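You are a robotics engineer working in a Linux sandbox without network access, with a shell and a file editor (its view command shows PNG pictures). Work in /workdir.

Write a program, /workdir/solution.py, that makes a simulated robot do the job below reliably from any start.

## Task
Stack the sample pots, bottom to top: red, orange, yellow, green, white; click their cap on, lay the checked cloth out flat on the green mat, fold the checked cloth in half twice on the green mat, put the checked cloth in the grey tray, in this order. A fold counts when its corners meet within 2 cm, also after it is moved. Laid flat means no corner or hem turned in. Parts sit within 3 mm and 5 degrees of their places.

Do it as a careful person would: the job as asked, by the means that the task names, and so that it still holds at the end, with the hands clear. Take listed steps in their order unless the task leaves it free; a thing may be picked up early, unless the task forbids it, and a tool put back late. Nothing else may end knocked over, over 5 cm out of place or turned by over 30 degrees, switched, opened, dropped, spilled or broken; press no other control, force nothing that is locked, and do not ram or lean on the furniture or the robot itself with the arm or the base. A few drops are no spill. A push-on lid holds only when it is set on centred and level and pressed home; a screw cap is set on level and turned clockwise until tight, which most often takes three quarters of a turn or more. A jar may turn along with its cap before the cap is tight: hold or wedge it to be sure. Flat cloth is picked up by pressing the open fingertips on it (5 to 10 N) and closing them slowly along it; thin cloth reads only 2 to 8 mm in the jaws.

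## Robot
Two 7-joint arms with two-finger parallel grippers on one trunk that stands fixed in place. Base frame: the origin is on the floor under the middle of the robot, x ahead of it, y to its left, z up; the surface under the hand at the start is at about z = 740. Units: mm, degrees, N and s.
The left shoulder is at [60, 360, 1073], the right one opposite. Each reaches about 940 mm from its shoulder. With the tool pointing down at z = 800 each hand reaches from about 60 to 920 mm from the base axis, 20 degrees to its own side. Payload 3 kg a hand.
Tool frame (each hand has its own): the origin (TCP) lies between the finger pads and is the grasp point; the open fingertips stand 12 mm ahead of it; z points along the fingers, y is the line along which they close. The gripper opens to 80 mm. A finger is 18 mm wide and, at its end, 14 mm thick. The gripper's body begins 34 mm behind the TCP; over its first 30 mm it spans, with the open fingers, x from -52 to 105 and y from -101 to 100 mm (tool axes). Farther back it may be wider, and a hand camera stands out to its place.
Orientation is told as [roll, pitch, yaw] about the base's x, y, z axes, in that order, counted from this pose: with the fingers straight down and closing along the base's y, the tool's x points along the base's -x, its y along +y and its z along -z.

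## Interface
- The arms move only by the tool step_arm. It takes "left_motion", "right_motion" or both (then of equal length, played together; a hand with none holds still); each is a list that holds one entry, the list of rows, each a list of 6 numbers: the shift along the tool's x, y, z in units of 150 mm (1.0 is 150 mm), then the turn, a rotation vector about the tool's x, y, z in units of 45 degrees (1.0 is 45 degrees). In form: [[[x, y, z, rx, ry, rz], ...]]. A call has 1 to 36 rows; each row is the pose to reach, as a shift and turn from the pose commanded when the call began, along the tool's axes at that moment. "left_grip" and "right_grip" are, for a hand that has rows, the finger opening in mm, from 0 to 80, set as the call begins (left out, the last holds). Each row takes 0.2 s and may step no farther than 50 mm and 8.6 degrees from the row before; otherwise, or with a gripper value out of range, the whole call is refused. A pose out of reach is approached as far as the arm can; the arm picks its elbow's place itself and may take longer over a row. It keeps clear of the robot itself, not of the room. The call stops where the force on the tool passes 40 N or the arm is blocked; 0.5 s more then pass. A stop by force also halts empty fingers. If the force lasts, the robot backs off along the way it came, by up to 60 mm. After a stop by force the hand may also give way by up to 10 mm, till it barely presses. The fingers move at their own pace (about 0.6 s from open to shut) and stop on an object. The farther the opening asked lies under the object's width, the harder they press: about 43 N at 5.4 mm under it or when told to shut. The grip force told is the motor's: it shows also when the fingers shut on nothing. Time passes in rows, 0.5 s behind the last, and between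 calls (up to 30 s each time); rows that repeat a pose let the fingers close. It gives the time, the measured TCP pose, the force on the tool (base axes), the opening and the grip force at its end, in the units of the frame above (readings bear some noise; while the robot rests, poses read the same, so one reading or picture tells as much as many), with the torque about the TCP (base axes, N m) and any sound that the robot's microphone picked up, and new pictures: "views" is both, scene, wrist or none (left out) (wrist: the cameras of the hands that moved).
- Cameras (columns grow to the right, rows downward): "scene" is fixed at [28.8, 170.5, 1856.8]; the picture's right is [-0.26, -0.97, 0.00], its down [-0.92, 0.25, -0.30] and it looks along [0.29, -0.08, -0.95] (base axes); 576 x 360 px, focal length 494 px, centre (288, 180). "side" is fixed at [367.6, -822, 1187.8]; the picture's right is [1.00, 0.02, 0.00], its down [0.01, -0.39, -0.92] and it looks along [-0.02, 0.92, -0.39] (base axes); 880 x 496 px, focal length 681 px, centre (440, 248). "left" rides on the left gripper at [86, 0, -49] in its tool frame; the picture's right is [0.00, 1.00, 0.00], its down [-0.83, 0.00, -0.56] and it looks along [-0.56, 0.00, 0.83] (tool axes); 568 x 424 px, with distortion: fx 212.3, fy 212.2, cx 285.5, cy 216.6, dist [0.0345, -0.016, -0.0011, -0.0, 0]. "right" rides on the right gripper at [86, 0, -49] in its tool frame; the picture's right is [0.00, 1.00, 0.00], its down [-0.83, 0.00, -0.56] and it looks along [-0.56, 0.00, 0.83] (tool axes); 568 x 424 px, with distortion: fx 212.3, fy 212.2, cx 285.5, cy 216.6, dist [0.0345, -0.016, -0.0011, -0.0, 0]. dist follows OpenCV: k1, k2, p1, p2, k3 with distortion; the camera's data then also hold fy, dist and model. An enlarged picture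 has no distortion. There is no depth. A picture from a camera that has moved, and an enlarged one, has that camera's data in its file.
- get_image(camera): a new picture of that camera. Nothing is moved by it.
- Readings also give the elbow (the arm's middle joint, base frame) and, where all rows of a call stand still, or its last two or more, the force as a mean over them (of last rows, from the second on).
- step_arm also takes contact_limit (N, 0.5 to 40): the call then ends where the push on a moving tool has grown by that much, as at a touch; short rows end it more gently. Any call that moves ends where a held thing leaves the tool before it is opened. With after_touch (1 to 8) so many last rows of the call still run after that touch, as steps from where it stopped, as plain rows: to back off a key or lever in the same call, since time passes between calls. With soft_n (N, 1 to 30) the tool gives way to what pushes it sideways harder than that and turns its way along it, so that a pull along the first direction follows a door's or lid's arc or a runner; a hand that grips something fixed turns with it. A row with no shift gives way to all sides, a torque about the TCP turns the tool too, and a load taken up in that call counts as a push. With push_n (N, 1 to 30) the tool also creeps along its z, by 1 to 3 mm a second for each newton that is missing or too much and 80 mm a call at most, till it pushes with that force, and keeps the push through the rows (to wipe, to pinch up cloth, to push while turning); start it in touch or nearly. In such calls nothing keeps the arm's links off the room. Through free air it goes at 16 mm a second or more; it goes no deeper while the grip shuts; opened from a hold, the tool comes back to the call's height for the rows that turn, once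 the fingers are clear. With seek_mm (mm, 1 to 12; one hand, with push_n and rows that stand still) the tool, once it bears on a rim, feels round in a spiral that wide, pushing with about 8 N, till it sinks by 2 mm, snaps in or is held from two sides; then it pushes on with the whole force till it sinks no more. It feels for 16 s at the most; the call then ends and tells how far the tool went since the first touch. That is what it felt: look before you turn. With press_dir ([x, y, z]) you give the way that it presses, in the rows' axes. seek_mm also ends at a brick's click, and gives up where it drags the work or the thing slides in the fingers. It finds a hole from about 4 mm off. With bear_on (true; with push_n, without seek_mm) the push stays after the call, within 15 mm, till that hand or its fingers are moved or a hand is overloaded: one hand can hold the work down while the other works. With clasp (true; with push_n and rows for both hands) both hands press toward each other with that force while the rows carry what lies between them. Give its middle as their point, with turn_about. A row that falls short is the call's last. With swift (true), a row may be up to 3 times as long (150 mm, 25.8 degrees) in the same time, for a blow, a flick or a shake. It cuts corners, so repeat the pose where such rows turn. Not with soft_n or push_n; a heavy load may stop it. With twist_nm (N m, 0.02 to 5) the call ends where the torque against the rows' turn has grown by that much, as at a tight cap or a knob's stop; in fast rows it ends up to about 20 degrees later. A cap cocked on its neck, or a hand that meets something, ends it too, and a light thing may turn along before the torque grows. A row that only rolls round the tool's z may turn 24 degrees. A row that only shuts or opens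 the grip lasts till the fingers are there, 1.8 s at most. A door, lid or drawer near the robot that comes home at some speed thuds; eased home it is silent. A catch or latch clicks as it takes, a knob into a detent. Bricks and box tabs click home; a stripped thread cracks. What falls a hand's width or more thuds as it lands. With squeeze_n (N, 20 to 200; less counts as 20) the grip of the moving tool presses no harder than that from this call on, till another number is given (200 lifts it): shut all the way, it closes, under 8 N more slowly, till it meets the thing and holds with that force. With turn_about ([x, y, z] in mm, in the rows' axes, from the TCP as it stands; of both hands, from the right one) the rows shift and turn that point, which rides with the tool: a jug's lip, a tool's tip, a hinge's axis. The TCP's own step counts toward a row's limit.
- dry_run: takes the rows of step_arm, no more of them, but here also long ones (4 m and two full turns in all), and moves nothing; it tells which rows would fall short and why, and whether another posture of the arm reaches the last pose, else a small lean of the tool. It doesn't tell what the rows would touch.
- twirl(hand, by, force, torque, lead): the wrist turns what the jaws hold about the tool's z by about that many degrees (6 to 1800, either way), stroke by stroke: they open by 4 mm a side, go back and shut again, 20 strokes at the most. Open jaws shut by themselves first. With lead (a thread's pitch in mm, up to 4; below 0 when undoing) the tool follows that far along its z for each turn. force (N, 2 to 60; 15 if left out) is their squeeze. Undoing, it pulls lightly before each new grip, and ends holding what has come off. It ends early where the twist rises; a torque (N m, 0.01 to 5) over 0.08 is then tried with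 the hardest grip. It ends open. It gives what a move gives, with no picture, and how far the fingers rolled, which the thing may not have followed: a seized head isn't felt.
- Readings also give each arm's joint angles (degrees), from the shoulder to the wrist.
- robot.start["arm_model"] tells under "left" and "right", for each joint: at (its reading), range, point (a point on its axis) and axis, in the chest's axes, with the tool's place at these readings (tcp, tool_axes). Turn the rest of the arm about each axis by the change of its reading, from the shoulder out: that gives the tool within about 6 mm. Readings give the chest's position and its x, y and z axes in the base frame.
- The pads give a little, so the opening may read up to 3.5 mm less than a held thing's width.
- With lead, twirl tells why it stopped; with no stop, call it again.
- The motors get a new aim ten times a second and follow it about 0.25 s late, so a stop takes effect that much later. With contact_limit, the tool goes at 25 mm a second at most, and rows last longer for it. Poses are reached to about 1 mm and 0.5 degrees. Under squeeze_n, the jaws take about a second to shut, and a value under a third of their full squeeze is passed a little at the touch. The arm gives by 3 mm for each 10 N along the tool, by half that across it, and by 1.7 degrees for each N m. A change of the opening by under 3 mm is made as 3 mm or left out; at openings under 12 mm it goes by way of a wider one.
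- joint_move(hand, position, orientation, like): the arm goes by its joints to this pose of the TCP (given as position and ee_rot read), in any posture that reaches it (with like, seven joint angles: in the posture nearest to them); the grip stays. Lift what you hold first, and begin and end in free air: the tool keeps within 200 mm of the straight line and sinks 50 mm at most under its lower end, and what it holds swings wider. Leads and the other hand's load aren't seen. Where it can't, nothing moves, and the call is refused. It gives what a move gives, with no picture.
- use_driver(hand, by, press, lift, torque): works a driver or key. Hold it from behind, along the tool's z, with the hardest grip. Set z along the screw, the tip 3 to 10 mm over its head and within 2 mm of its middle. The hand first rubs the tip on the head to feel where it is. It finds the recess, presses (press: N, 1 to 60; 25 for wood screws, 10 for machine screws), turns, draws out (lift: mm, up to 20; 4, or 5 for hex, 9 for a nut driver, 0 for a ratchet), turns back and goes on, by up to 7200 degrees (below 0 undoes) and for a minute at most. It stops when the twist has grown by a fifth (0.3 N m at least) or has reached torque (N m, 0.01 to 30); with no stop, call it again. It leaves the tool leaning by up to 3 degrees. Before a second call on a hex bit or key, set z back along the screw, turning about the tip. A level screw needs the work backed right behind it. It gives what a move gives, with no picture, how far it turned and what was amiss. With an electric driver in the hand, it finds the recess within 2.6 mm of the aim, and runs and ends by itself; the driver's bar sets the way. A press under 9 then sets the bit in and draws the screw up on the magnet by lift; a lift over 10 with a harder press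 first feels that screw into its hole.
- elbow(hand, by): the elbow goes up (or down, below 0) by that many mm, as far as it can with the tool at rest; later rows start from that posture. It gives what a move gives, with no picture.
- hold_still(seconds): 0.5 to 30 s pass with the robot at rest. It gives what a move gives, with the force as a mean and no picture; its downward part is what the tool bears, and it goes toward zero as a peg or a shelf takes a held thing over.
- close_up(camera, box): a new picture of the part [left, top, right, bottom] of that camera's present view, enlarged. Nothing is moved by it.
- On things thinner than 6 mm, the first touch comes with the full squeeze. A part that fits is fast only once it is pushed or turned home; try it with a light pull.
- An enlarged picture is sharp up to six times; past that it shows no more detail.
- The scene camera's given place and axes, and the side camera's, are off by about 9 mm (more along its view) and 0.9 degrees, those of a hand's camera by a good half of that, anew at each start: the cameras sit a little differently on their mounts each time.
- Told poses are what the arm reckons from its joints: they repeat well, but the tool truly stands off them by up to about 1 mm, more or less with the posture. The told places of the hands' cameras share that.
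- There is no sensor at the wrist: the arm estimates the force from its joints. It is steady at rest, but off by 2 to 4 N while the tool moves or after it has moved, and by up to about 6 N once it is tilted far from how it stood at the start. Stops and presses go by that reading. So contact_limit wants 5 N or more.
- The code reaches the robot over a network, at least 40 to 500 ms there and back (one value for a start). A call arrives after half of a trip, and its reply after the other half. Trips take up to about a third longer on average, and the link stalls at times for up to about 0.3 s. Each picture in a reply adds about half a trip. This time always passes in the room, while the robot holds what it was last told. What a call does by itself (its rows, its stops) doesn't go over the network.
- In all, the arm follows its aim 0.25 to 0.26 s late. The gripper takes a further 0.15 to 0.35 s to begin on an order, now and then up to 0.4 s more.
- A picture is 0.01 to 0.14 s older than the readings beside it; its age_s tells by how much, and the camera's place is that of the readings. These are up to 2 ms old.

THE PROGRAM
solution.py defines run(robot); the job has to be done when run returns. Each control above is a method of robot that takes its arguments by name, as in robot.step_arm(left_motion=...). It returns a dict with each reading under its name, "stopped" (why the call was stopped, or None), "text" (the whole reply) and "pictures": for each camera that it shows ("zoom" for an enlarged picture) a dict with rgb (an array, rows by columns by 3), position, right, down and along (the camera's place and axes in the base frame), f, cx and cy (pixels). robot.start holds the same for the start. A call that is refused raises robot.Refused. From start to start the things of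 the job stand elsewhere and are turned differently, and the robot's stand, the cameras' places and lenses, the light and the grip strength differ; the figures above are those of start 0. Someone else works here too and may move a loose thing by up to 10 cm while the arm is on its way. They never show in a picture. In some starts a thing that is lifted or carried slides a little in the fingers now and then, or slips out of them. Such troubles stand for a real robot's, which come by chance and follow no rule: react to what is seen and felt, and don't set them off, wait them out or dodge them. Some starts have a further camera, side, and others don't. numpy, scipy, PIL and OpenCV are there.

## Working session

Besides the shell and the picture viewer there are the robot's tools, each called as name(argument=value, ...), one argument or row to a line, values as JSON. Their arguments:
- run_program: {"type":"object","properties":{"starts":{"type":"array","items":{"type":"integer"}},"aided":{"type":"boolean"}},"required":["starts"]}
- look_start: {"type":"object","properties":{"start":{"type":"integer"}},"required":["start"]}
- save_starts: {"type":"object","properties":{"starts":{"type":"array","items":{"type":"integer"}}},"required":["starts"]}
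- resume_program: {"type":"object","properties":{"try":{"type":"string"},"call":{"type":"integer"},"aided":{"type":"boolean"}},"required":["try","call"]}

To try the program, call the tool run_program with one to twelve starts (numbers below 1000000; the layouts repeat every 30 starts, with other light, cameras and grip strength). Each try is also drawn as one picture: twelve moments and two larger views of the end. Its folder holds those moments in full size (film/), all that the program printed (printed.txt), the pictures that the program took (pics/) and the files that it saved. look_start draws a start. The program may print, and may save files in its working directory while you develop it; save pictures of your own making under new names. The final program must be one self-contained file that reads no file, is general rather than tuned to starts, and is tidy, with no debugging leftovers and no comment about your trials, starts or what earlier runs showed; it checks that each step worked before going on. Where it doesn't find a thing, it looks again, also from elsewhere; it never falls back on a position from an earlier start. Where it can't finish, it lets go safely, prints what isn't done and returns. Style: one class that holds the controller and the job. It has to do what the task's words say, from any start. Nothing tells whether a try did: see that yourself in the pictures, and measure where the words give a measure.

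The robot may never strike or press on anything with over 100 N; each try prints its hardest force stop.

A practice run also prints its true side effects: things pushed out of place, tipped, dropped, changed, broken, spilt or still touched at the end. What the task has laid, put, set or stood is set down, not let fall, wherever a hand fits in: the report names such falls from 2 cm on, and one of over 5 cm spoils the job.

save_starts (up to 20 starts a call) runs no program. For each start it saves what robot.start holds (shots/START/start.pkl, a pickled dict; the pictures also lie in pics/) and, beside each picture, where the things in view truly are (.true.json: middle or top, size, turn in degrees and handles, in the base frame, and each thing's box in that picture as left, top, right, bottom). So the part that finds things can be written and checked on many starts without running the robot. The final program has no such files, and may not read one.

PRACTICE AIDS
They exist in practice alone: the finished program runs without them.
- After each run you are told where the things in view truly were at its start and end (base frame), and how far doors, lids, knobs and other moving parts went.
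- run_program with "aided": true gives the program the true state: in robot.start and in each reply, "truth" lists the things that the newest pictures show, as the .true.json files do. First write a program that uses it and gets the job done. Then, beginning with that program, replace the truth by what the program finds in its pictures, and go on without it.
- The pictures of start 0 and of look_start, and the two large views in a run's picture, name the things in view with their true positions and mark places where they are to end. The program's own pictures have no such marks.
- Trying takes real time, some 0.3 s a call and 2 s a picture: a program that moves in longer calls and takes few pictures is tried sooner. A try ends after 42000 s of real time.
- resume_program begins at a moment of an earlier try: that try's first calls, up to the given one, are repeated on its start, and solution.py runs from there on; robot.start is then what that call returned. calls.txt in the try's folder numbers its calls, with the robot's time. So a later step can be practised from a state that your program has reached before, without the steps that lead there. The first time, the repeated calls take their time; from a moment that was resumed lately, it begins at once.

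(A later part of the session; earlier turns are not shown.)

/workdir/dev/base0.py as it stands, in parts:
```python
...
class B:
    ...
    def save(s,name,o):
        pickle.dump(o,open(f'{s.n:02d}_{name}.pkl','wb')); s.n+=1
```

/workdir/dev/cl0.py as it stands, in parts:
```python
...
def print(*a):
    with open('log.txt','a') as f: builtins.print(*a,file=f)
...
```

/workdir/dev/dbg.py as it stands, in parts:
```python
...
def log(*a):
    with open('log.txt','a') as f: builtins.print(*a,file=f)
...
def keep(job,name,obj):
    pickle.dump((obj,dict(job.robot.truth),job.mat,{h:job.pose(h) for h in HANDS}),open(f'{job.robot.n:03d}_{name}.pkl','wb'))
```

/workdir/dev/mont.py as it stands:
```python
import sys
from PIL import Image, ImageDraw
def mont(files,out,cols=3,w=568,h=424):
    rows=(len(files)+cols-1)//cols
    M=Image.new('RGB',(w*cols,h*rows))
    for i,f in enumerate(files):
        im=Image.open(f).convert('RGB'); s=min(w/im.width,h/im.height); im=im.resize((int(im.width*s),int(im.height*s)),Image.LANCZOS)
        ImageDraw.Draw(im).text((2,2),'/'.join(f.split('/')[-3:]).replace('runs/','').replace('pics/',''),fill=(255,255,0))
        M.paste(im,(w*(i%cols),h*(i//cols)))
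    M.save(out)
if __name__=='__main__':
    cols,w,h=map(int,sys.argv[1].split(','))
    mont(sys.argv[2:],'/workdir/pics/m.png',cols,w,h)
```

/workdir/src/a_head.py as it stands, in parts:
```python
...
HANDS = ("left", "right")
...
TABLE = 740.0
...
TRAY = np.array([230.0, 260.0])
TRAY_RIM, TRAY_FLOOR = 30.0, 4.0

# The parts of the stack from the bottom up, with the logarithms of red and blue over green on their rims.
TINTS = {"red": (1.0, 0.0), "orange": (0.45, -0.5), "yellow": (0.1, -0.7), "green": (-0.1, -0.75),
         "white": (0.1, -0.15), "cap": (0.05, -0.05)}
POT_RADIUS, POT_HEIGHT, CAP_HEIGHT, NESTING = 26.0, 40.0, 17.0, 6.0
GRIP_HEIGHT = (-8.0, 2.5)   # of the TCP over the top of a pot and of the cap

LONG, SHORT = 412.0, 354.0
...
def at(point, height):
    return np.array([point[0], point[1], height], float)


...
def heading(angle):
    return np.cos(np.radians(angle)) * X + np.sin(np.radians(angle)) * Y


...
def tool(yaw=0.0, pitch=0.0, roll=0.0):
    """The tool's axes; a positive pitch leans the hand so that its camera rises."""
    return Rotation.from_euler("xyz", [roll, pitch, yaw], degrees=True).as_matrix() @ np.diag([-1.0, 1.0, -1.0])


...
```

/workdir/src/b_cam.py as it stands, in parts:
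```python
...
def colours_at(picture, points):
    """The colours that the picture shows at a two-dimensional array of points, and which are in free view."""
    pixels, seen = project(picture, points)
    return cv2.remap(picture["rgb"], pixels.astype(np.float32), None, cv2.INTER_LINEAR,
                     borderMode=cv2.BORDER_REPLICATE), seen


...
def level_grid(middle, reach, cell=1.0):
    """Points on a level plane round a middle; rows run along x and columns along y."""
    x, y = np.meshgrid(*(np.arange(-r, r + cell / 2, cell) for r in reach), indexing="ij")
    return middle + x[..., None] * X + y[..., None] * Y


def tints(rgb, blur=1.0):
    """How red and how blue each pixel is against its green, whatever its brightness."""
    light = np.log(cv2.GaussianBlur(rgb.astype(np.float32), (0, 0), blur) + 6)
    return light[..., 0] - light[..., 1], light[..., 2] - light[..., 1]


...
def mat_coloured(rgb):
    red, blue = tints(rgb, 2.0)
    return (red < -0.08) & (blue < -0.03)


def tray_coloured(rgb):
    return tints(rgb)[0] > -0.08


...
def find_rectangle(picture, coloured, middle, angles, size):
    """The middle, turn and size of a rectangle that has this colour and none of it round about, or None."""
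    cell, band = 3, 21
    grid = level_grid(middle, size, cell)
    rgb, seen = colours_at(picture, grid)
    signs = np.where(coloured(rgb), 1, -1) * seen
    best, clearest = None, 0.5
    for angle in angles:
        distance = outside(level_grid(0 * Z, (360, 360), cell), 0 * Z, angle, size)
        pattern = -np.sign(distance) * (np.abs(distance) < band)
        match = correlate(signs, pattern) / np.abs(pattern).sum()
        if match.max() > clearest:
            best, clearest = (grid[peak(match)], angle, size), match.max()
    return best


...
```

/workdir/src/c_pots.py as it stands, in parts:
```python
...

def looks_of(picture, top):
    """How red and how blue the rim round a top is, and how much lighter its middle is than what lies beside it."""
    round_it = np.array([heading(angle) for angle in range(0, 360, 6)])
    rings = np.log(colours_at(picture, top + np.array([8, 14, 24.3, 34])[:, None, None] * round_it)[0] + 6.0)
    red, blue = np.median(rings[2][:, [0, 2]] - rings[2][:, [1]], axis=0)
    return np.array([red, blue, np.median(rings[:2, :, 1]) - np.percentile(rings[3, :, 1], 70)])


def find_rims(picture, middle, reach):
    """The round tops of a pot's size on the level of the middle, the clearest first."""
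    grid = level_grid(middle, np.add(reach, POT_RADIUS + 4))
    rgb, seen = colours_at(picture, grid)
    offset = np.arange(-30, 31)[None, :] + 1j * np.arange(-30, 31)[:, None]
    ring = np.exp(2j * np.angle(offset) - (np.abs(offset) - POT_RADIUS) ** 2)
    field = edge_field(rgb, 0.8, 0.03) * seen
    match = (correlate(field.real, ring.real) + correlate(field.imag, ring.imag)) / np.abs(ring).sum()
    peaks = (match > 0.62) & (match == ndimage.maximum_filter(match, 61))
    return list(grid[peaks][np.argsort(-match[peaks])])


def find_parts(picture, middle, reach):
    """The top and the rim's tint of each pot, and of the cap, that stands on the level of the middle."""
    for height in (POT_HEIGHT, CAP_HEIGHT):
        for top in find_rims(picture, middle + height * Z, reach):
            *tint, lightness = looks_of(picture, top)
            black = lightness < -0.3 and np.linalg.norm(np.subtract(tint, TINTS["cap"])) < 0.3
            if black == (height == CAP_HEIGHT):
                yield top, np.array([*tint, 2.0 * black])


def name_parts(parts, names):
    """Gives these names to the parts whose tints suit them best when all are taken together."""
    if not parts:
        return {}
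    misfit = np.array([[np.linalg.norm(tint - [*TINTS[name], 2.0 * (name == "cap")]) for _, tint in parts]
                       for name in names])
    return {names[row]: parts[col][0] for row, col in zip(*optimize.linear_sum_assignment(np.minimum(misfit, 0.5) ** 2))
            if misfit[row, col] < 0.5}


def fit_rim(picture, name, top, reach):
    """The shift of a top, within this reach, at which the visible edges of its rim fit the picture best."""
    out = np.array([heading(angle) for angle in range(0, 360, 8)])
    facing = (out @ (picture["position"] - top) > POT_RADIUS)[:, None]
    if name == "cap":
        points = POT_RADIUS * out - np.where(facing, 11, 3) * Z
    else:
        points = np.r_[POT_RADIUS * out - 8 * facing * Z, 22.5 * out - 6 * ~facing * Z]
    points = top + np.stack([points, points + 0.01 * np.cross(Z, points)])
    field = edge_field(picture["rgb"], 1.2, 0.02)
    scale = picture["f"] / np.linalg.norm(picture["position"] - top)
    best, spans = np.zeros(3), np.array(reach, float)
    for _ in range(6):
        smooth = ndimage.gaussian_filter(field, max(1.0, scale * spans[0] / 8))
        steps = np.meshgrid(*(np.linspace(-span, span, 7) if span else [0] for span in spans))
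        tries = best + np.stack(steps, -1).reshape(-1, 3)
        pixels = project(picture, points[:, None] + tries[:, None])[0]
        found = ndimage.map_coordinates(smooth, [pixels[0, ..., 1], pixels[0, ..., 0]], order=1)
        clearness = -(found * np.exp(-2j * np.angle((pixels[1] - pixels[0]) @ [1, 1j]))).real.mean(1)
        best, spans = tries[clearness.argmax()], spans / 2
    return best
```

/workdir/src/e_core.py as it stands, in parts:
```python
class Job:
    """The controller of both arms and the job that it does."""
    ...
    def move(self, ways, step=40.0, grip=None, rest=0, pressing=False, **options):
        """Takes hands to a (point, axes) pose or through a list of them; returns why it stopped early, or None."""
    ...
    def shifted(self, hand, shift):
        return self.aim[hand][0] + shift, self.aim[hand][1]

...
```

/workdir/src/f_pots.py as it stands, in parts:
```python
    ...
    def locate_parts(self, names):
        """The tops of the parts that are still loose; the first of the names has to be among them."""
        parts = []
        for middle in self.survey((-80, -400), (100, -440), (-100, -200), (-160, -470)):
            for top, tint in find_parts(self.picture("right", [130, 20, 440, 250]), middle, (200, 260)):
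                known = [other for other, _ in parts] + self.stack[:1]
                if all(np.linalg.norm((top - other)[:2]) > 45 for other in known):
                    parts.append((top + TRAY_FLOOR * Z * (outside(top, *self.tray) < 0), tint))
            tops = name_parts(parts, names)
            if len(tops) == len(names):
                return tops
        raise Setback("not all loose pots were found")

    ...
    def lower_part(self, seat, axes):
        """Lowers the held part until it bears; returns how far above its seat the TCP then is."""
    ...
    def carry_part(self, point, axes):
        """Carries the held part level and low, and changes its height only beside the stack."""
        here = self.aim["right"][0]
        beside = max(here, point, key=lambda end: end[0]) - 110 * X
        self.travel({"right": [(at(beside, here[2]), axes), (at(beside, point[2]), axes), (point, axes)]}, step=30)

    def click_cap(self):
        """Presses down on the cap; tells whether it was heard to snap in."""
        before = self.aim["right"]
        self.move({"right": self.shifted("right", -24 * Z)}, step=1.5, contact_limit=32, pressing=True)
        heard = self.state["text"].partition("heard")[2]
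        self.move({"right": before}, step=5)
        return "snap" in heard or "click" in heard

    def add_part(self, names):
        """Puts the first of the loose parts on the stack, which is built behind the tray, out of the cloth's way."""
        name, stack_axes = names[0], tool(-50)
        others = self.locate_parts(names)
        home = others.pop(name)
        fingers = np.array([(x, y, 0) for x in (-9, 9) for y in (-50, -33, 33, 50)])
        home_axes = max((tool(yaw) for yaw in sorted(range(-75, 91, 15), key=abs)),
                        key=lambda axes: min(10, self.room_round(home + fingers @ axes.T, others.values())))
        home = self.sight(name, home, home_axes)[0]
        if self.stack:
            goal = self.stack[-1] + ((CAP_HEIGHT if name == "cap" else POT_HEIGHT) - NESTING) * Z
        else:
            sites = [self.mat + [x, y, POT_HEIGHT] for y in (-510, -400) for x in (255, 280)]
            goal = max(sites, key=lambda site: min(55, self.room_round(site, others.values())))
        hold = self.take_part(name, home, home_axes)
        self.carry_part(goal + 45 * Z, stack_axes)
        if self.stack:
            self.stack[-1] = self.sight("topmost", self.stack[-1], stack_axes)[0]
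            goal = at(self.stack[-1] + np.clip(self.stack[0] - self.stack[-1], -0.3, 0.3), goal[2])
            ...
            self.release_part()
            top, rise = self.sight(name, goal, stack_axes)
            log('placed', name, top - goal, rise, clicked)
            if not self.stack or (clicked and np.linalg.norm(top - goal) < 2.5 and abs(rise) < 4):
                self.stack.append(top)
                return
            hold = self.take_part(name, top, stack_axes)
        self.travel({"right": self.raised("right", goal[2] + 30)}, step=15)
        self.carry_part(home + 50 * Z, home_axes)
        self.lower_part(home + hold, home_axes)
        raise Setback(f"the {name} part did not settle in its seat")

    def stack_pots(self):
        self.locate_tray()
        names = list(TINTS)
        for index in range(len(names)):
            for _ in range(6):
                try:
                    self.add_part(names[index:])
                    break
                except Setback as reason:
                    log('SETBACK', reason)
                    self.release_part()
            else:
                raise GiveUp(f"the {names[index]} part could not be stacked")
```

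```bash
cd /workdir && cat >> dev/dbg.py <<'E'
_picture=Job.picture
def picture(self,hand,box=None):
    p=_picture(self,hand,box); keep(self,sys._getframe(1).f_code.co_name,p); return p
Job.picture=picture
E
python3 dev/mont.py 4,480,360 $(ls runs/026_start41/pics/*zoom.png | head -3) $(ls runs/026_start41/pics/*right.png | tail -1) $(ls runs/026_start5/pics/*zoom.png | head -1) $(ls runs/026_start5/pics/*right.png | tail -1) $(ls runs/026_start18/pics/*zoom.png | tail -7|head -6); sed -n '95,135p' runs/026_start18/log.txt | cut -c1-150
```

```text
#116 185.2 take_part<add_part r[ 274.9 -119.5  758. ] [ 0.1  0.1 -0.1] F1.1 o50.8 j3=-2 
#117 186.8 take_part<add_part r[ 274.7 -119.5  810.8] [ 0.1  0.1 -0.1] F-0.8 o50.8 j3=20 
#118 192.1 carry_part<add_part r[ 752.1 -217.2  972.2] [ -0.1   0.1 -50. ] F-0.2 o50.6 j3=-1 
#119 193.0 sight<add_part r[ 784.2 -255.   984.8] [ -0.1   0.2 -50. ] F0.3 o50.6 j3=-1 
#121 195.1 lower_part<add_part r[ 752.2 -216.7  945.9] [ -0.1   0.1 -50. ] F1.1 o50.6 j3=-1 
#122 198.3 lower_part<add_part r[ 752.1 -217.7  932.8] [ -0.1   0.1 -50. ] F1.6 o50.6 j3=-1 stopped in row 13 (right hand): 
short 4.899999999999977 [0.4 0.  0.9]
#123 199.3 add_part<stack_pots r[ 751.1 -217.3  956.9] [ -0.1   0.1 -50. ] F-0.9 o50.6 j3=-1 
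#124 204.8 carry_part<add_part r[ 273.9 -119.6  806.5] [0.  0.1 0. ] F-0.8 o50.4 j3=14 
#125 206.0 lower_part<add_part r[ 274.3 -119.2  774.7] [0.  0.1 0. ] F2.7 o50.4 j3=2 
#126 208.2 lower_part<add_part r[ 274.9 -119.2  766.8] [-0.1  0.   0. ] F1.3 o50.4 j3=-0 stopped in row 8 (right hand): 
SETBACK the cap part did not settle in its seat
#127 209.8 release_part<stack_pots r[ 275.  -119.1  766.7] [-0.1  0.   0. ] F1.3 o66.4 j3=-0 
#128 211.0 release_part<stack_pots r[ 274.9 -119.9  816.6] [0.  0.1 0. ] F-1.0 o66.4 j3=19 
#129 213.8 survey<locate_parts r[ 475.6 -128.6 1040.3] [-0.2 28.1 -0.2] F1.3 o80.1 j3=2 
#131 216.2 sight<add_part r[ 325.6 -118.9  827.2] [ 0.1 -0.1 -0.1] F1.3 o80.1 j3=12 
#133 218.0 take_part<add_part r[ 273.9 -119.4  774.9] [ 0.   0.  -0.1] F0.8 o64.0 j3=1 
#134 219.5 take_part<add_part r[ 274.6 -119.4  757.8] [ 0.1 -0.1 -0.1] F0.8 o64.0 j3=-3 
#135 221.3 take_part<add_part r[ 274.5 -119.4  757.9] [ 0.1 -0.1 -0.1] F0.9 o50.6 j3=-3 
#136 222.7 take_part<add_part r[ 274.5 -119.5  810. ] [ 0.1 -0.1 -0.1] F-0.7 o50.6 j3=15 
#137 228.0 carry_part<add_part r[ 750.9 -218.   972.1] [  0.    0.1 -50. ] F-0.3 o50.6 j3=-4 
#138 228.9 sight<add_part r[ 783.3 -256.5  986.3] [  0.    0.1 -50. ] F-0.4 o50.6 j3=-5 
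#140 230.9 lower_part<add_part r[ 751.1 -217.8  946. ] [  0.    0.1 -50. ] F1.1 o50.6 j3=-4 
#141 234.3 lower_part<add_part r[ 751.  -216.7  933. ] [  0.   0. -50.] F2.4 o50.6 j3=-4 stopped in row 14 (right hand): 
short 5.2000000000000455 [0.3 0.  0.8]
#142 235.2 add_part<stack_pots r[ 751.  -216.6  957.2] [  0.    0.1 -50. ] F-1.4 o50.6 j3=-4 
#143 240.9 carry_part<add_part r[ 273.9 -119.   806.9] [ 0.1 -0.2  0.2] F-0.2 o50.6 j3=10 
#144 242.0 lower_part<add_part r[ 274.4 -118.9  775. ] [ 0.1 -0.2  0.2] F0.9 o50.6 j3=0 
#145 245.1 lower_part<add_part r[ 274.8 -118.3  761.9] [ 0.1 -0.2  0.2] F1.3 o50.6 j3=-2 stopped in row 12 (right hand): 
SETBACK the cap part did not settle in its seat
#146 246.7 release_part<stack_pots r[ 274.8 -118.3  761.9] [ 0.1 -0.2  0.2] F1.4 o65.8 j3=-2 
#147 247.8 release_part<stack_pots r[ 274.9 -119.1  811.6] [ 0.1 -0.2  0.1] F-0.5 o65.8 j3=13 
#148 250.7 survey<locate_parts r[ 476.7 -128.2 1039.1] [ 0.1 28.  -0.2] F1.1 o79.6 j3=-2 
#150 252.9 sight<add_part r[ 325.6 -118.9  826.5] [-0.1  0.1 -0.5] F1.0 o79.6 j3=8 
#152 254.7 take_part<add_part r[ 274.3 -118.4  774.8] [-0.1  0.2 -0.4] F1.3 o63.8 j3=2 
#153 256.3 take_part<add_part r[ 275.1 -118.5  758.1] [-0.1  0.2 -0.5] F1.7 o63.8 j3=-1 
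#154 258.0 take_part<add_part r[ 275.1 -118.5  758.1] [-0.1  0.2 -0.5] F1.7 o50.6 j3=-1 
#155 259.4 take_part<add_part r[ 274.9 -118.9  810.1] [-0.1  0.2 -0.5] F-0.2 o50.6 j3=11 
#156 264.7 carry_part<add_part r[ 751.4 -218.7  971.1] [ -0.1   0.1 -50.1] F-0.1 o50.4 j3=-7 
#157 265.6 sight<add_part r[ 781.8 -255.2  985.4] [ -0.1   0.  -50.1] F0.1 o50.4 j3=-8 
#159 267.5 lower_part<add_part r[ 750.6 -216.6  946.3] [ -0.1  -0.1 -50.1] F1.7 o50.4 j3=-7 
```

View /workdir/pics/m.png

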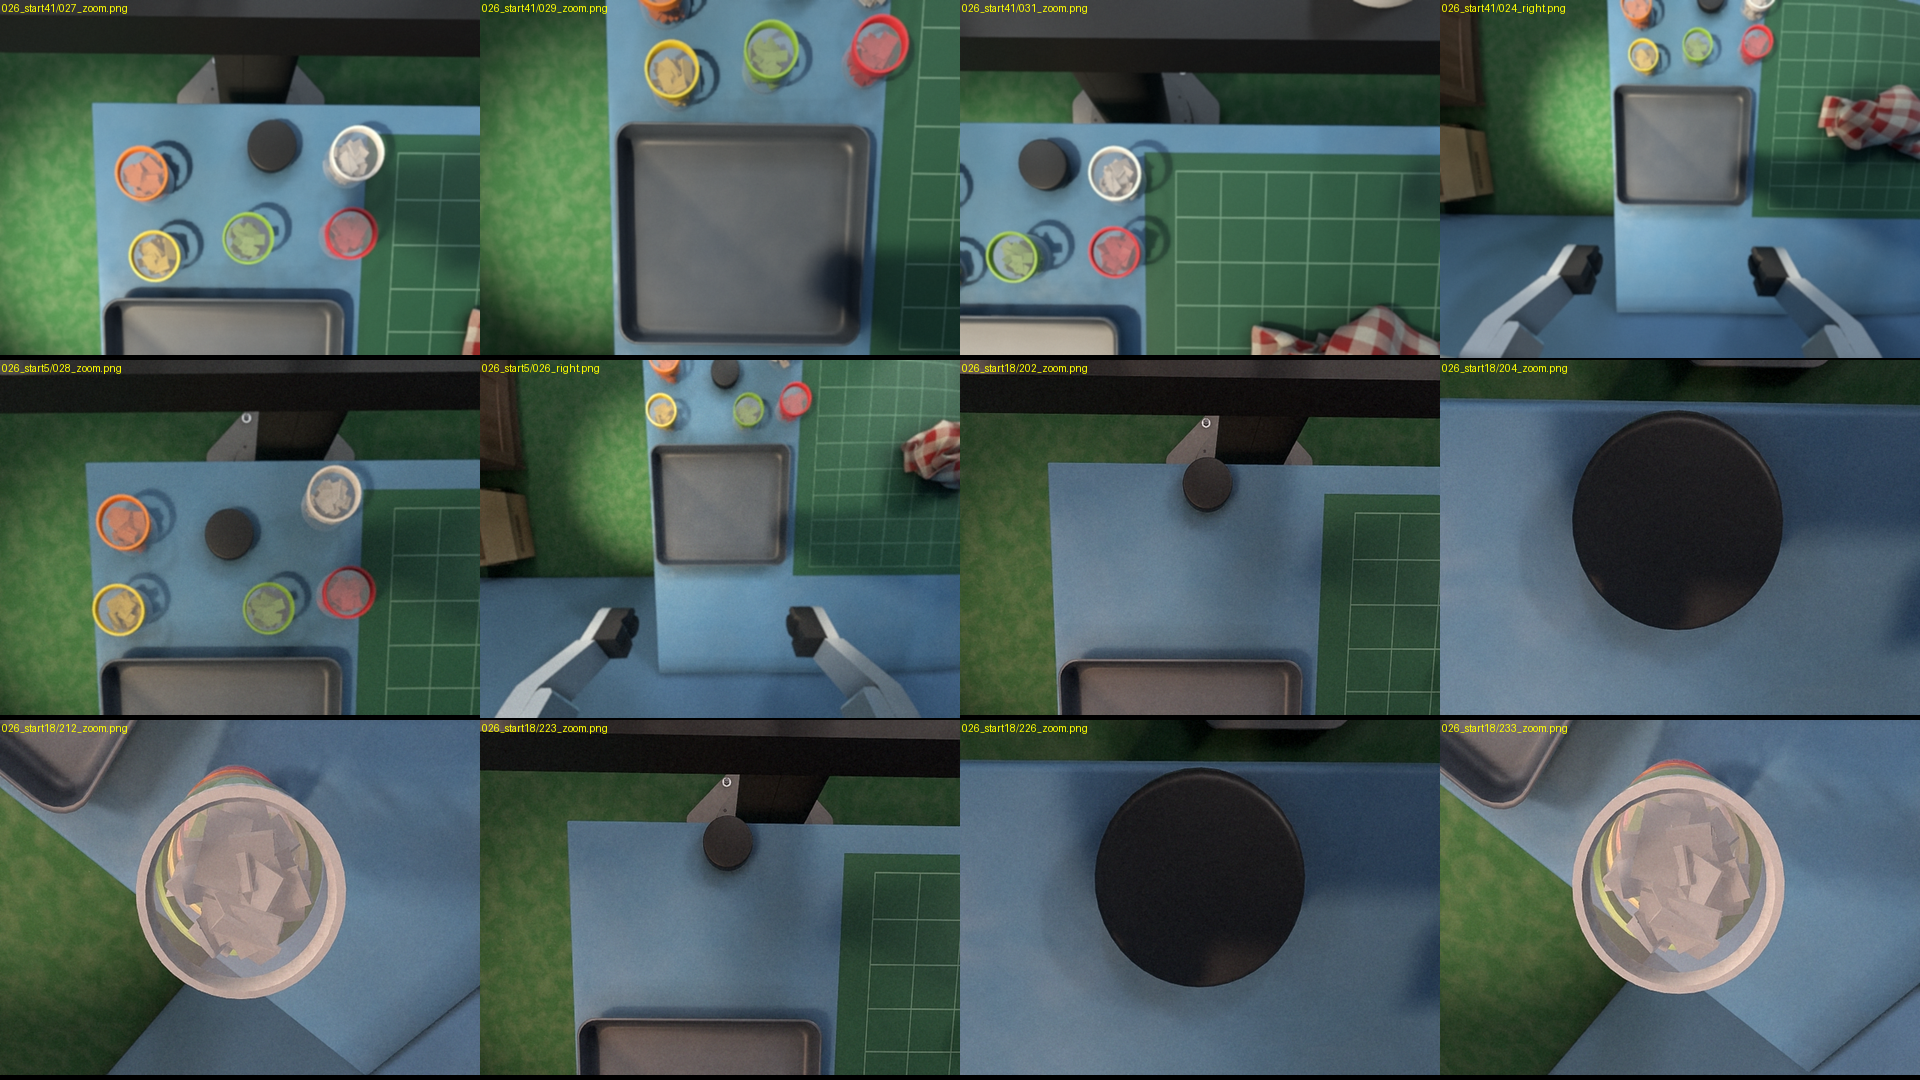

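save_starts(
  starts=[30,31,32,33,34,35,36,37,38,39,40,41,42,43,44,45,46,47,48,49],
)

```text
shots/30: start.pkl, pics/000_scene.true.json, pics/000_right.true.json, pics/000_left.true.json, pics/000_side.true.json
shots/31: start.pkl, pics/000_scene.true.json, pics/000_right.true.json, pics/000_left.true.json, pics/000_side.true.json
shots/32: start.pkl, pics/000_scene.true.json, pics/000_right.true.json, pics/000_left.true.json, pics/000_side.true.json
shots/33: start.pkl, pics/000_scene.true.json, pics/000_right.true.json, pics/000_left.true.json, pics/000_side.true.json
shots/34: start.pkl, pics/000_scene.true.json, pics/000_right.true.json, pics/000_left.true.json, pics/000_side.true.json
shots/35: start.pkl, pics/000_scene.true.json, pics/000_right.true.json, pics/000_left.true.json, pics/000_side.true.json
shots/36: start.pkl, pics/000_scene.true.json, pics/000_right.true.json, pics/000_left.true.json, pics/000_side.true.json
shots/37: start.pkl, pics/000_scene.true.json, pics/000_right.true.json, pics/000_left.true.json, pics/000_side.true.json
shots/38: start.pkl, pics/000_scene.true.json, pics/000_right.true.json, pics/000_left.true.json, pics/000_side.true.json
shots/39: start.pkl, pics/000_scene.true.json, pics/000_right.true.json, pics/000_left.true.json, pics/000_side.true.json
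shots/40: start.pkl, pics/000_scene.true.json, pics/000_right.true.json, pics/000_left.true.json, pics/000_side.true.json
shots/41: start.pkl, pics/000_scene.true.json, pics/000_right.true.json, pics/000_left.true.json, pics/000_side.true.json
shots/42: start.pkl, pics/000_scene.true.json, pics/000_right.true.json, pics/000_left.true.json, pics/000_side.true.json
shots/43: start.pkl, pics/000_scene.true.json, pics/000_right.true.json, pics/000_left.true.json, pics/000_side.true.json
shots/44: start.pkl, pics/000_scene.true.json, pics/000_right.true.json, pics/000_left.true.json, pics/000_side.true.json
shots/45: start.pkl, pics/000_scene.true.json, pics/000_right.true.json, pics/000_left.true.json, pics/000_side.true.json
shots/46: start.pkl, pics/000_scene.true.json, pics/000_right.true.json, pics/000_left.true.json, pics/000_side.true.json
shots/47: start.pkl, pics/000_scene.true.json, pics/000_right.true.json, pics/000_left.true.json, pics/000_side.true.json
shots/48: start.pkl, pics/000_scene.true.json, pics/000_right.true.json, pics/000_left.true.json, pics/000_side.true.json
shots/49: start.pkl, pics/000_scene.true.json, pics/000_right.true.json, pics/000_left.true.json, pics/000_side.true.json
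```

```bash
cd /workdir && cat > dev/t5.py <<'E'
import glob,pickle,json
exec(''.join(open(f).read() for f in sorted(glob.glob('src/[a-c]_*.py'))))
np.set_printoptions(precision=2,suppress=True,linewidth=200)
A=[]
for n in list(range(20))+list(range(30,50)):
    S=pickle.load(open(f'shots/{n}/start.pkl','rb')); T={}
    for f in glob.glob(f'shots/{n}/pics/*.true.json'):
        for t in json.load(open(f))['things']: T[t['name']+('_top' if 'top' in t else '')]=t
    mat=np.array(T['green mat_top']['top'])
    for h in HANDS:
        p=S['pictures'][h]; p['position']=np.array(p['position']); row=[]
        for mid,reach in ((mat+[120,0,0],(90,270)),(mat+[320,-150,0],(80,400)),(mat+[75,-440,4],(90,100))):
            rgb,seen=colours_at(p,level_grid(mid,reach,3)); r,b=tints(rgb)
            row+=[np.median(r[seen]),np.median(b[seen]),np.median(rgb[seen][:,1])] if seen.sum()>400 else [np.nan]*3
        A.append(row)
A=np.array(A)
print('mat r,b,G | table | tray')
for q in (0,10,50,90,100): print(q,np.nanpercentile(A,q,axis=0))
D=np.c_[A[:,3:5]-A[:,:2],A[:,6:8]-A[:,:2],A[:,6:8]-A[:,3:5]]
for q in (0,10,50,90,100): print(q,np.nanpercentile(D,q,axis=0))
E
python3 dev/t5.py
```

```text
Traceback (most recent call last):
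  File "/workdir/dev/t5.py", line 9, in <module>
    mat=np.array(T['green mat_top']['top'])
                 ~^^^^^^^^^^^^^^^^^
KeyError: 'green mat_top'
```

```bash
cd /workdir && sed -i "s/mat=np.array(T\['green mat_top'\]\['top'\])/mat=np.array([498,T['grey tray']['centre'][1]+440,740])/" dev/t5.py && python3 dev/t5.py
```

```text
mat r,b,G | table | tray
0 [-0.6  -0.39 56.   -0.37  0.11 81.   -0.02 -0.16 79.  ]
10 [-0.55 -0.36 62.   -0.35  0.12 94.    0.02 -0.11 89.8 ]
50 [ -0.49  -0.31  75.    -0.29   0.17 108.     0.08  -0.05 108.  ]
90 [ -0.38  -0.27  89.    -0.25   0.21 124.     0.14  -0.   136.2 ]
100 [ -0.29  -0.23 101.    -0.2    0.23 140.     0.18   0.04 177.  ]
0 [ 0.05  0.41  0.42  0.19  0.33 -0.29]
10 [ 0.13  0.46  0.5   0.22  0.34 -0.25]
50 [ 0.19  0.48  0.56  0.26  0.37 -0.22]
90 [ 0.24  0.5   0.61  0.29  0.4  -0.19]
100 [ 0.24  0.51  0.64  0.31  0.42 -0.17]
```

```bash
cd /workdir && cat > dev/ld.py <<'E'
import glob,pickle,json,sys,time
from PIL import Image
exec(''.join(open(f).read() for f in sorted(glob.glob('/workdir/src/[a-d]_*.py'))))
np.set_printoptions(precision=2,suppress=True,linewidth=200)
def load(f):
    p=json.load(open(f[:-4]+'.json')); p['position']=np.array(p['position']); p['rgb']=np.array(Image.open(f).convert('RGB')); return p
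def sheet(ims,cols,out='/workdir/pics/m.png'):
    h=max(i.shape[0] for i in ims); w=max(i.shape[1] for i in ims); M=np.zeros((h*((len(ims)+cols-1)//cols),w*cols,3),np.uint8)
    for k,i in enumerate(ims): M[h*(k//cols):,w*(k%cols):][:i.shape[0],:i.shape[1]]=i if i.ndim==3 else i[...,None]
    Image.fromarray(M).save(out)
E
cat > dev/t6.py <<'E'
exec(open('dev/ld.py').read())
for d,my in (('026_start41',395),('026_start5',295)):
  for f in sorted(glob.glob(f'runs/{d}/pics/*zoom.png'))[:4 if my==395 else 40]:
    p=load(f)
    if p['position'][2]<1115: continue
    print(f[-12:],p['position'])
    for z in (780,757):
        print('  ',z,*[f"{t[:2].astype(int)}{looks_of(p,t)}" for t in find_rims(p,at(p['position'],z),(200,260))])
  p=load(sorted(glob.glob(f'runs/{d}/pics/*right.png'))[-1]); r,b=tints(p['rgb'],2)
  print(r[170,190:400:10]); print(b[170,190:400:10]); print(r[80:300:10,290]); print(b[80:300:10,290])
E
python3 dev/t6.py
```

```text
027_zoom.png [ 423.1  -30.8 1124. ]
   780 [ 414 -117][ 0.06 -0.71  0.11] [ 333 -127][ 0.43 -0.53 -0.05] [392  82][ 1.    0.08 -0.18] [396 -22][-0.21 -0.65  0.1 ] [313  85][ 0.   -0.06  0.19] [306   4][-0.22  0.1  -0.9 ]
   757 [ 415 -121][ 0.05 -0.54  0.14] [389  86][ 0.59  0.07 -0.19] [ 329 -134][ 0.4  -0.37 -0.05] [299   3][-0.05  0.03 -0.85] [397 -23][-0.19 -0.4   0.1 ] [305  95][ 0.02 -0.05  0.17]
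029_zoom.png [ 603.1  -70.6 1124.1]
   780 [ 415 -116][ 0.1  -0.87  0.1 ] [399 -21][-0.24 -0.87  0.12] [395  82][ 1.13  0.05 -0.06]
   757 [ 402 -117][ 0.1  -0.81  0.12]
031_zoom.png [ 402.6  170.4 1124.2]
   780 [389  82][ 0.91  0.05 -0.24] [394 -22][-0.19 -0.68  0.12] [311  84][-0.01 -0.06  0.16] [303  14][-0.19  0.09 -0.69]
   757 [389  79][ 0.64  0.05 -0.22] [396 -35][-0.16 -0.51  0.14] [308  78][-0.01 -0.04  0.19] [296   2][-0.04  0.02 -0.67]
034_zoom.png [ 343.5 -100.7 1124. ]
   780 [ 333 -129][ 0.42 -0.49 -0.06] [396 -23][-0.21 -0.73  0.11] [391  80][ 1.08  0.07 -0.12] [314  87][-0.02 -0.03  0.09] [301  -4][-0.24  0.12 -0.9 ] [ 412 -118][ 0.04 -0.48  0.1 ]
   757 [298   1][-0.08  0.04 -0.88] [ 416 -119][ 0.04 -0.45  0.11] [ 334 -132][ 0.31 -0.33 -0.06] [393  95][ 0.94  0.02 -0.05] [400 -21][-0.19 -0.49  0.11] [311  99][-0.02 -0.    0.09]
[-0.38 -0.4  -0.14 -0.03 -0.03 -0.03 -0.03 -0.04 -0.05 -0.03 -0.03 -0.04 -0.04 -0.04 -0.04 -0.04 -0.02 -0.04 -0.35 -0.54 -0.52]
[-0.48 -0.43  0.12  0.01  0.01  0.01  0.01  0.03  0.03  0.02  0.02  0.02  0.02  0.03  0.03  0.02 -0.    0.01  0.18 -0.3  -0.3 ]
[-0.26 -0.27 -0.18 -0.02 -0.01 -0.03 -0.03 -0.03 -0.03 -0.03 -0.04 -0.05 -0.05 -0.04 -0.04 -0.04 -0.11 -0.26 -0.29 -0.28 -0.31 -0.33]
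[ 0.09  0.09  0.07 -0.01 -0.02 -0.    0.01  0.01  0.01  0.02  0.02  0.03  0.03  0.03  0.03  0.02  0.08  0.11  0.13  0.14  0.15  0.15]
028_zoom.png [ 423.  -128.5 1124.4]
   780 [ 408 -252][ 0.13 -0.83  0.15] [ 323 -244][ 0.5  -0.56 -0.01] [ 407 -100][-0.19 -0.75  0.17] [390 -19][ 1.05  0.07 -0.05] [293 -35][ 0.05 -0.06  0.32] [ 334 -139][-0.13  0.06 -0.8 ]
   757 [ 406 -258][ 0.1  -0.68  0.16] [ 314 -251][ 0.47 -0.5  -0.01] [387 -14][ 0.71  0.04 -0.05] [408 -99][-0.16 -0.54  0.19] [ 327 -141][-0.02  0.   -0.8 ] [290 -34][ 0.05 -0.06  0.31]
040_zoom.png [ 421.8 -128.2 1124.8]
   780 [ 322 -245][ 0.51 -0.6  -0.  ] [ 408 -252][ 0.13 -0.81  0.15] [ 406 -100][-0.19 -0.75  0.19] [435  68][0.86 0.01 0.17] [293 -35][ 0.06 -0.07  0.32] [ 333 -139][-0.13  0.05 -0.78]
   757 [ 406 -258][ 0.1  -0.66  0.16] [435  74][ 0.68 -0.04  0.19] [ 314 -250][ 0.45 -0.46  0.  ] [ 327 -141][-0.02  0.   -0.77] [ 407 -100][-0.17 -0.48  0.19] [289 -34][ 0.05 -0.06  0.32]
060_zoom.png [ 421.5 -127.3 1124.1]
   780 [ 322 -245][ 0.5  -0.6  -0.02] [ 408 -252][ 0.14 -0.81  0.16] [ 406 -100][-0.19 -0.75  0.18] [293 -35][ 0.05 -0.07  0.34] [ 333 -139][-0.15  0.06 -0.81]
   757 [ 408 -258][ 0.06 -0.6   0.16] [ 314 -251][ 0.46 -0.5  -0.01] [ 327 -141][-0.02  0.   -0.79] [ 407 -100][-0.16 -0.48  0.16] [289 -35][ 0.05 -0.06  0.3 ]
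083_zoom.png [ 422.8 -128.4 1125.9]
   780 [ 407 -252][ 0.12 -0.78  0.13] [ 406 -100][-0.19 -0.72  0.19] [292 -35][ 0.04 -0.05  0.31] [ 333 -139][-0.14  0.06 -0.81]
   757 [ 406 -258][ 0.08 -0.59  0.13] [ 406 -101][-0.17 -0.4   0.18] [ 327 -141][-0.03  0.   -0.8 ] [289 -34][ 0.05 -0.06  0.33]
086_zoom.png [ 602.6 -168.  1124. ]
   780 [ 405 -255][ 0.12 -0.7   0.11] [ 404 -101][-0.2  -0.85  0.23]
   757 [ 398 -259][ 0.06 -0.52  0.1 ] [395 -99][-0.18 -0.48  0.18]
088_zoom.png [ 402.8   72.5 1122.6]
   780 [ 407 -101][-0.17 -0.71  0.11] [296 -39][ 0.07 -0.09  0.27] [ 333 -126][-0.17  0.06 -0.71]
   757 [ 410 -112][-0.12 -0.53  0.1 ] [ 328 -143][-0.02 -0.02 -0.69] [292 -47][ 0.06 -0.08  0.3 ]
090_zoom.png [ 342.1 -197.1 1123.4]
   780 [ 408 -252][ 0.12 -0.76  0.09] [ 406 -100][-0.2  -0.82  0.2 ] [294 -34][-0.01 -0.03  0.2 ] [ 327 -143][-0.2   0.07 -0.84]
   757 [ 411 -253][ 0.09 -0.6   0.1 ] [ 327 -140][-0.03 -0.01 -0.82] [410 -96][-0.18 -0.6   0.2 ] [291 -23][-0.   -0.01  0.19]
095_zoom.png [ 421.8 -127.3 1122.9]
   780 [ 408 -252][ 0.12 -0.81  0.13] [ 406 -100][-0.19 -0.74  0.18] [293 -35][ 0.06 -0.06  0.33] [ 333 -139][-0.14  0.06 -0.82]
   757 [ 406 -258][ 0.09 -0.63  0.12] [ 407 -100][-0.16 -0.48  0.17] [ 327 -141][-0.02 -0.01 -0.83] [289 -34][ 0.04 -0.07  0.33]
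115_zoom.png [ 423.7 -127.4 1124.3]
   780 [ 406 -100][-0.19 -0.75  0.18] [293 -35][ 0.05 -0.06  0.32] [ 333 -139][-0.14  0.07 -0.82]
   757 [ 407 -100][-0.17 -0.46  0.18] [ 327 -141][-0.02  0.   -0.8 ] [290 -34][ 0.04 -0.07  0.33]
135_zoom.png [ 421.2 -126.2 1123.9]
   780 [293 -35][ 0.04 -0.06  0.33] [ 334 -139][-0.15  0.07 -0.82]
   757 [ 327 -141][-0.02  0.   -0.79] [290 -34][ 0.04 -0.06  0.34]
137_zoom.png [ 601.9 -166.8 1124.1]
   780
   757
140_zoom.png [ 401.1   74.4 1123.5]
   780 [297 -39][ 0.07 -0.09  0.28] [ 334 -126][-0.15  0.05 -0.65]
   757 [ 328 -142][-0.01 -0.02 -0.64] [292 -47][ 0.06 -0.08  0.31]
142_zoom.png [ 341.5 -196.3 1123. ]
   780 [294 -34][-0.01 -0.02  0.19] [ 325 -141][-0.21  0.09 -0.86]
   757 [ 327 -140][-0.03  0.   -0.8 ] [291 -23][ 0.   -0.01  0.2 ]
146_zoom.png [ 422.7 -128.7 1124.5]
   780 [293 -34][ 0.05 -0.06  0.33] [ 333 -139][-0.15  0.07 -0.81]
   757 [ 327 -140][-0.02 -0.01 -0.8 ] [289 -34][ 0.05 -0.06  0.33]
166_zoom.png [ 422.  -128.4 1124.2]
   780 [ 334 -139][-0.13  0.07 -0.81]
   757 [ 328 -141][-0.02  0.   -0.8 ]
[-0.34 -0.32 -0.14 -0.01 -0.01 -0.02 -0.01 -0.02 -0.03 -0.02 -0.02 -0.02 -0.02 -0.02 -0.03 -0.02  0.   -0.03 -0.33 -0.5  -0.49]
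[-0.53 -0.34  0.15 -0.01  0.   -0.01  0.    0.01  0.01  0.01  0.01  0.01  0.01  0.02  0.01  0.02 -0.02  0.    0.16 -0.3  -0.28]
[-0.26 -0.25 -0.11  0.01  0.01 -0.01 -0.02 -0.02 -0.02 -0.02 -0.02 -0.04 -0.03 -0.03 -0.03 -0.02 -0.09 -0.23 -0.28 -0.28 -0.3  -0.32]
[ 0.11  0.1   0.06 -0.03 -0.03 -0.02 -0.   -0.01  0.    0.01  0.01  0.02  0.02  0.02  0.02  0.01  0.05  0.09  0.13  0.14  0.15  0.16]
```

```bash
cd /workdir && python3 - <<'E'
def sub(f,a,b):
    s=open(f).read(); assert a in s,(f,a); open(f,'w').write(s.replace(a,b))
sub('src/b_cam.py','return (red < -0.08) & (blue < -0.03)','return (red < -0.12) & (blue < -0.06)')
sub('src/b_cam.py','    return tints(rgb)[0] > -0.08','    red, blue = tints(rgb)\n    return (red > -0.2) & (red - blue > -0.22)')
sub('src/b_cam.py','cell, band = 3, 21','cell = 3')
sub('src/b_cam.py','-np.sign(distance) * (np.abs(distance) < band)','-distance * np.exp(-(distance / 16) ** 2)')
s=open('src/c_pots.py').read()
a=s.index('def looks_of'); b=s.index('def find_rims')
s=s[:a]+'''def looks_of(picture, top):
    """How red and how blue the rim round a top is, and 1 if its middle is black, else 0."""
    round_it = np.array([heading(angle) for angle in range(0, 360, 6)])
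    middle, rim, beside = np.log(colours_at(picture, top + np.array([12, 24.3, 34])[:, None, None] * round_it)[0] + 6.0)
    red, _, blue = np.median(rim - rim[:, [1]], axis=0)
    return np.array([red, blue, np.median(middle.max(1)) < np.percentile(beside[:, 1], 70) - 0.15])


'''+s[b:]
s=s.replace('''            *tint, lightness = looks_of(picture, top)
            black = lightness < -0.3 and np.linalg.norm(np.subtract(tint, TINTS["cap"])) < 0.3
            if black == (height == CAP_HEIGHT):
                yield top, np.array([*tint, 2.0 * black])
''','''            looks = looks_of(picture, top)
            if looks[2] == (height == CAP_HEIGHT):
                yield top, looks
''').replace("The top and the rim's tint of each pot","The top and the looks of each pot").replace('''np.linalg.norm(tint - [*TINTS[name], 2.0 * (name == "cap")]) for _, tint in parts]
                       for name in names])''','''np.linalg.norm(looks - PARTS[name]) for _, looks in parts] for name in names])''').replace('whose tints suit','whose looks suit')
open('src/c_pots.py','w').write(s)
sub('src/a_head.py','''# The parts of the stack from the bottom up, with the logarithms of red and blue over green on their rims.
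TINTS = {"red": (1.0, 0.0), "orange": (0.45, -0.5), "yellow": (0.1, -0.7), "green": (-0.1, -0.75),
         "white": (0.1, -0.15), "cap": (0.05, -0.05)}''','''# The parts of the stack from the bottom up, with their looks as looks_of tells them.
PARTS = {"red": (1.0, 0.0, 0), "orange": (0.45, -0.5, 0), "yellow": (0.1, -0.75, 0), "green": (-0.15, -0.75, 0),
         "white": (0.08, -0.1, 0), "cap": (0.0, 0.0, 1)}''')
sub('src/a_head.py','GRIP_HEIGHT = (-8.0, 2.5)   # of the TCP over the top of a pot and of the cap\n','')
sub('src/f_pots.py','list(TINTS)','list(PARTS)')
sub('src/f_pots.py','for top, tint in','for top, looks in')
sub('src/f_pots.py','< 0), tint))','< 0), looks))')
sub('src/f_pots.py','range(6)','range(10)')
sub('src/f_pots.py','''        self.carry_part(home + 50 * Z, home_axes)
        self.lower_part(home + hold, home_axes)
''','''        rest = at(self.tray[0], TABLE + TRAY_FLOOR + height)
        self.carry_part(rest + 50 * Z, stack_axes)
        self.lower_part(rest + hold, stack_axes)
''')
sub('src/f_pots.py','''        name, stack_axes = names[0], tool(-50)
''','''        name, stack_axes = names[0], tool(-50)
        height = CAP_HEIGHT if name == "cap" else POT_HEIGHT
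''')
sub('src/f_pots.py','((CAP_HEIGHT if name == "cap" else POT_HEIGHT) - NESTING)','(height - NESTING)')
sub('src/f_pots.py','''        before = self.aim["right"]
        self.move({"right": self.shifted("right", -24 * Z)}, step=1.5, contact_limit=32, pressing=True)
        heard = self.state["text"].partition("heard")[2]
        self.move({"right": before}, step=5)
        return "snap" in heard or "click" in heard
''','''        before = self.aim["right"]
        for force in (24, 33):
            self.move({"right": self.shifted("right", -25 * Z)}, step=1, contact_limit=force, pressing=True)
            heard = self.state["text"].partition("heard")[2]
            self.move({"right": before}, step=5)
            if "snap" in heard or "click" in heard:
                return True
        return False
''')
E
cat > dev/sub.py <<'E'
def sub(f,a,b):
    f='/workdir/src/'+f; s=open(f).read(); assert a in s,(f,a); open(f,'w').write(s.replace(a,b))
def between(f,a,b,new):
    f='/workdir/src/'+f; s=open(f).read(); i=s.index(a); k=s.index(b,i) if b else len(s); open(f,'w').write(s[:i]+new+s[k:])
E
cat > dev/t6.py <<'E'
exec(open('dev/ld.py').read())
for d in sorted(glob.glob('runs/026_*')):
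  p=load(sorted(glob.glob(f'{d}/pics/*right.png'))[-1]); t=time.time()
  print(d,find_rectangle(p,tray_coloured,at(p['position'],770),range(-30,31,2),TRAY)[:2],time.time()-t)
  p=load(sorted(glob.glob(f'{d}/pics/*zoom.png'))[0])
  print({k:v[:2].astype(int).tolist() for k,v in name_parts(list(find_parts(p,at(p['position'],740),(200,260))),list(PARTS)).items()})
E
python3 dev/t6.py
```

```text
runs/026_start10 (array([ 575.8, -244.2,  770. ]), 0) 0.2897670269012451
{'red': [378, -109], 'orange': [312, -325], 'yellow': [394, -324], 'green': [401, -240], 'white': [285, -120], 'cap': [270, -239]}
runs/026_start18 (array([ 573.8, -152.1,  770. ]), 0) 0.23566818237304688
{'red': [408, -19], 'orange': [299, -279], 'yellow': [394, -228], 'green': [367, -138], 'white': [305, -9], 'cap': [272, -121]}
runs/026_start3 (array([ 577.1, -252.6,  770. ]), -2) 0.22710466384887695
{'red': [409, -159], 'orange': [310, -310], 'yellow': [390, -310], 'green': [394, -238], 'white': [319, -151], 'cap': [316, -234]}
runs/026_start41 (array([574.7, -52.4, 770. ]), -2) 0.22525668144226074
{'red': [392, 82], 'orange': [333, -127], 'yellow': [414, -117], 'green': [396, -22], 'white': [313, 85], 'cap': [299, 3]}
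runs/026_start5 (array([ 575.7, -154.2,  770. ]), 0) 0.22415804862976074
{'red': [390, -19], 'orange': [323, -244], 'yellow': [408, -252], 'green': [407, -100], 'white': [293, -35], 'cap': [327, -141]}
runs/026_start8 (array([577.2, -85.9, 770. ]), -2) 0.21922016143798828
{'red': [400, 30], 'orange': [322, -172], 'yellow': [405, -163], 'green': [393, -65], 'white': [301, 56], 'cap': [299, -41]}
```

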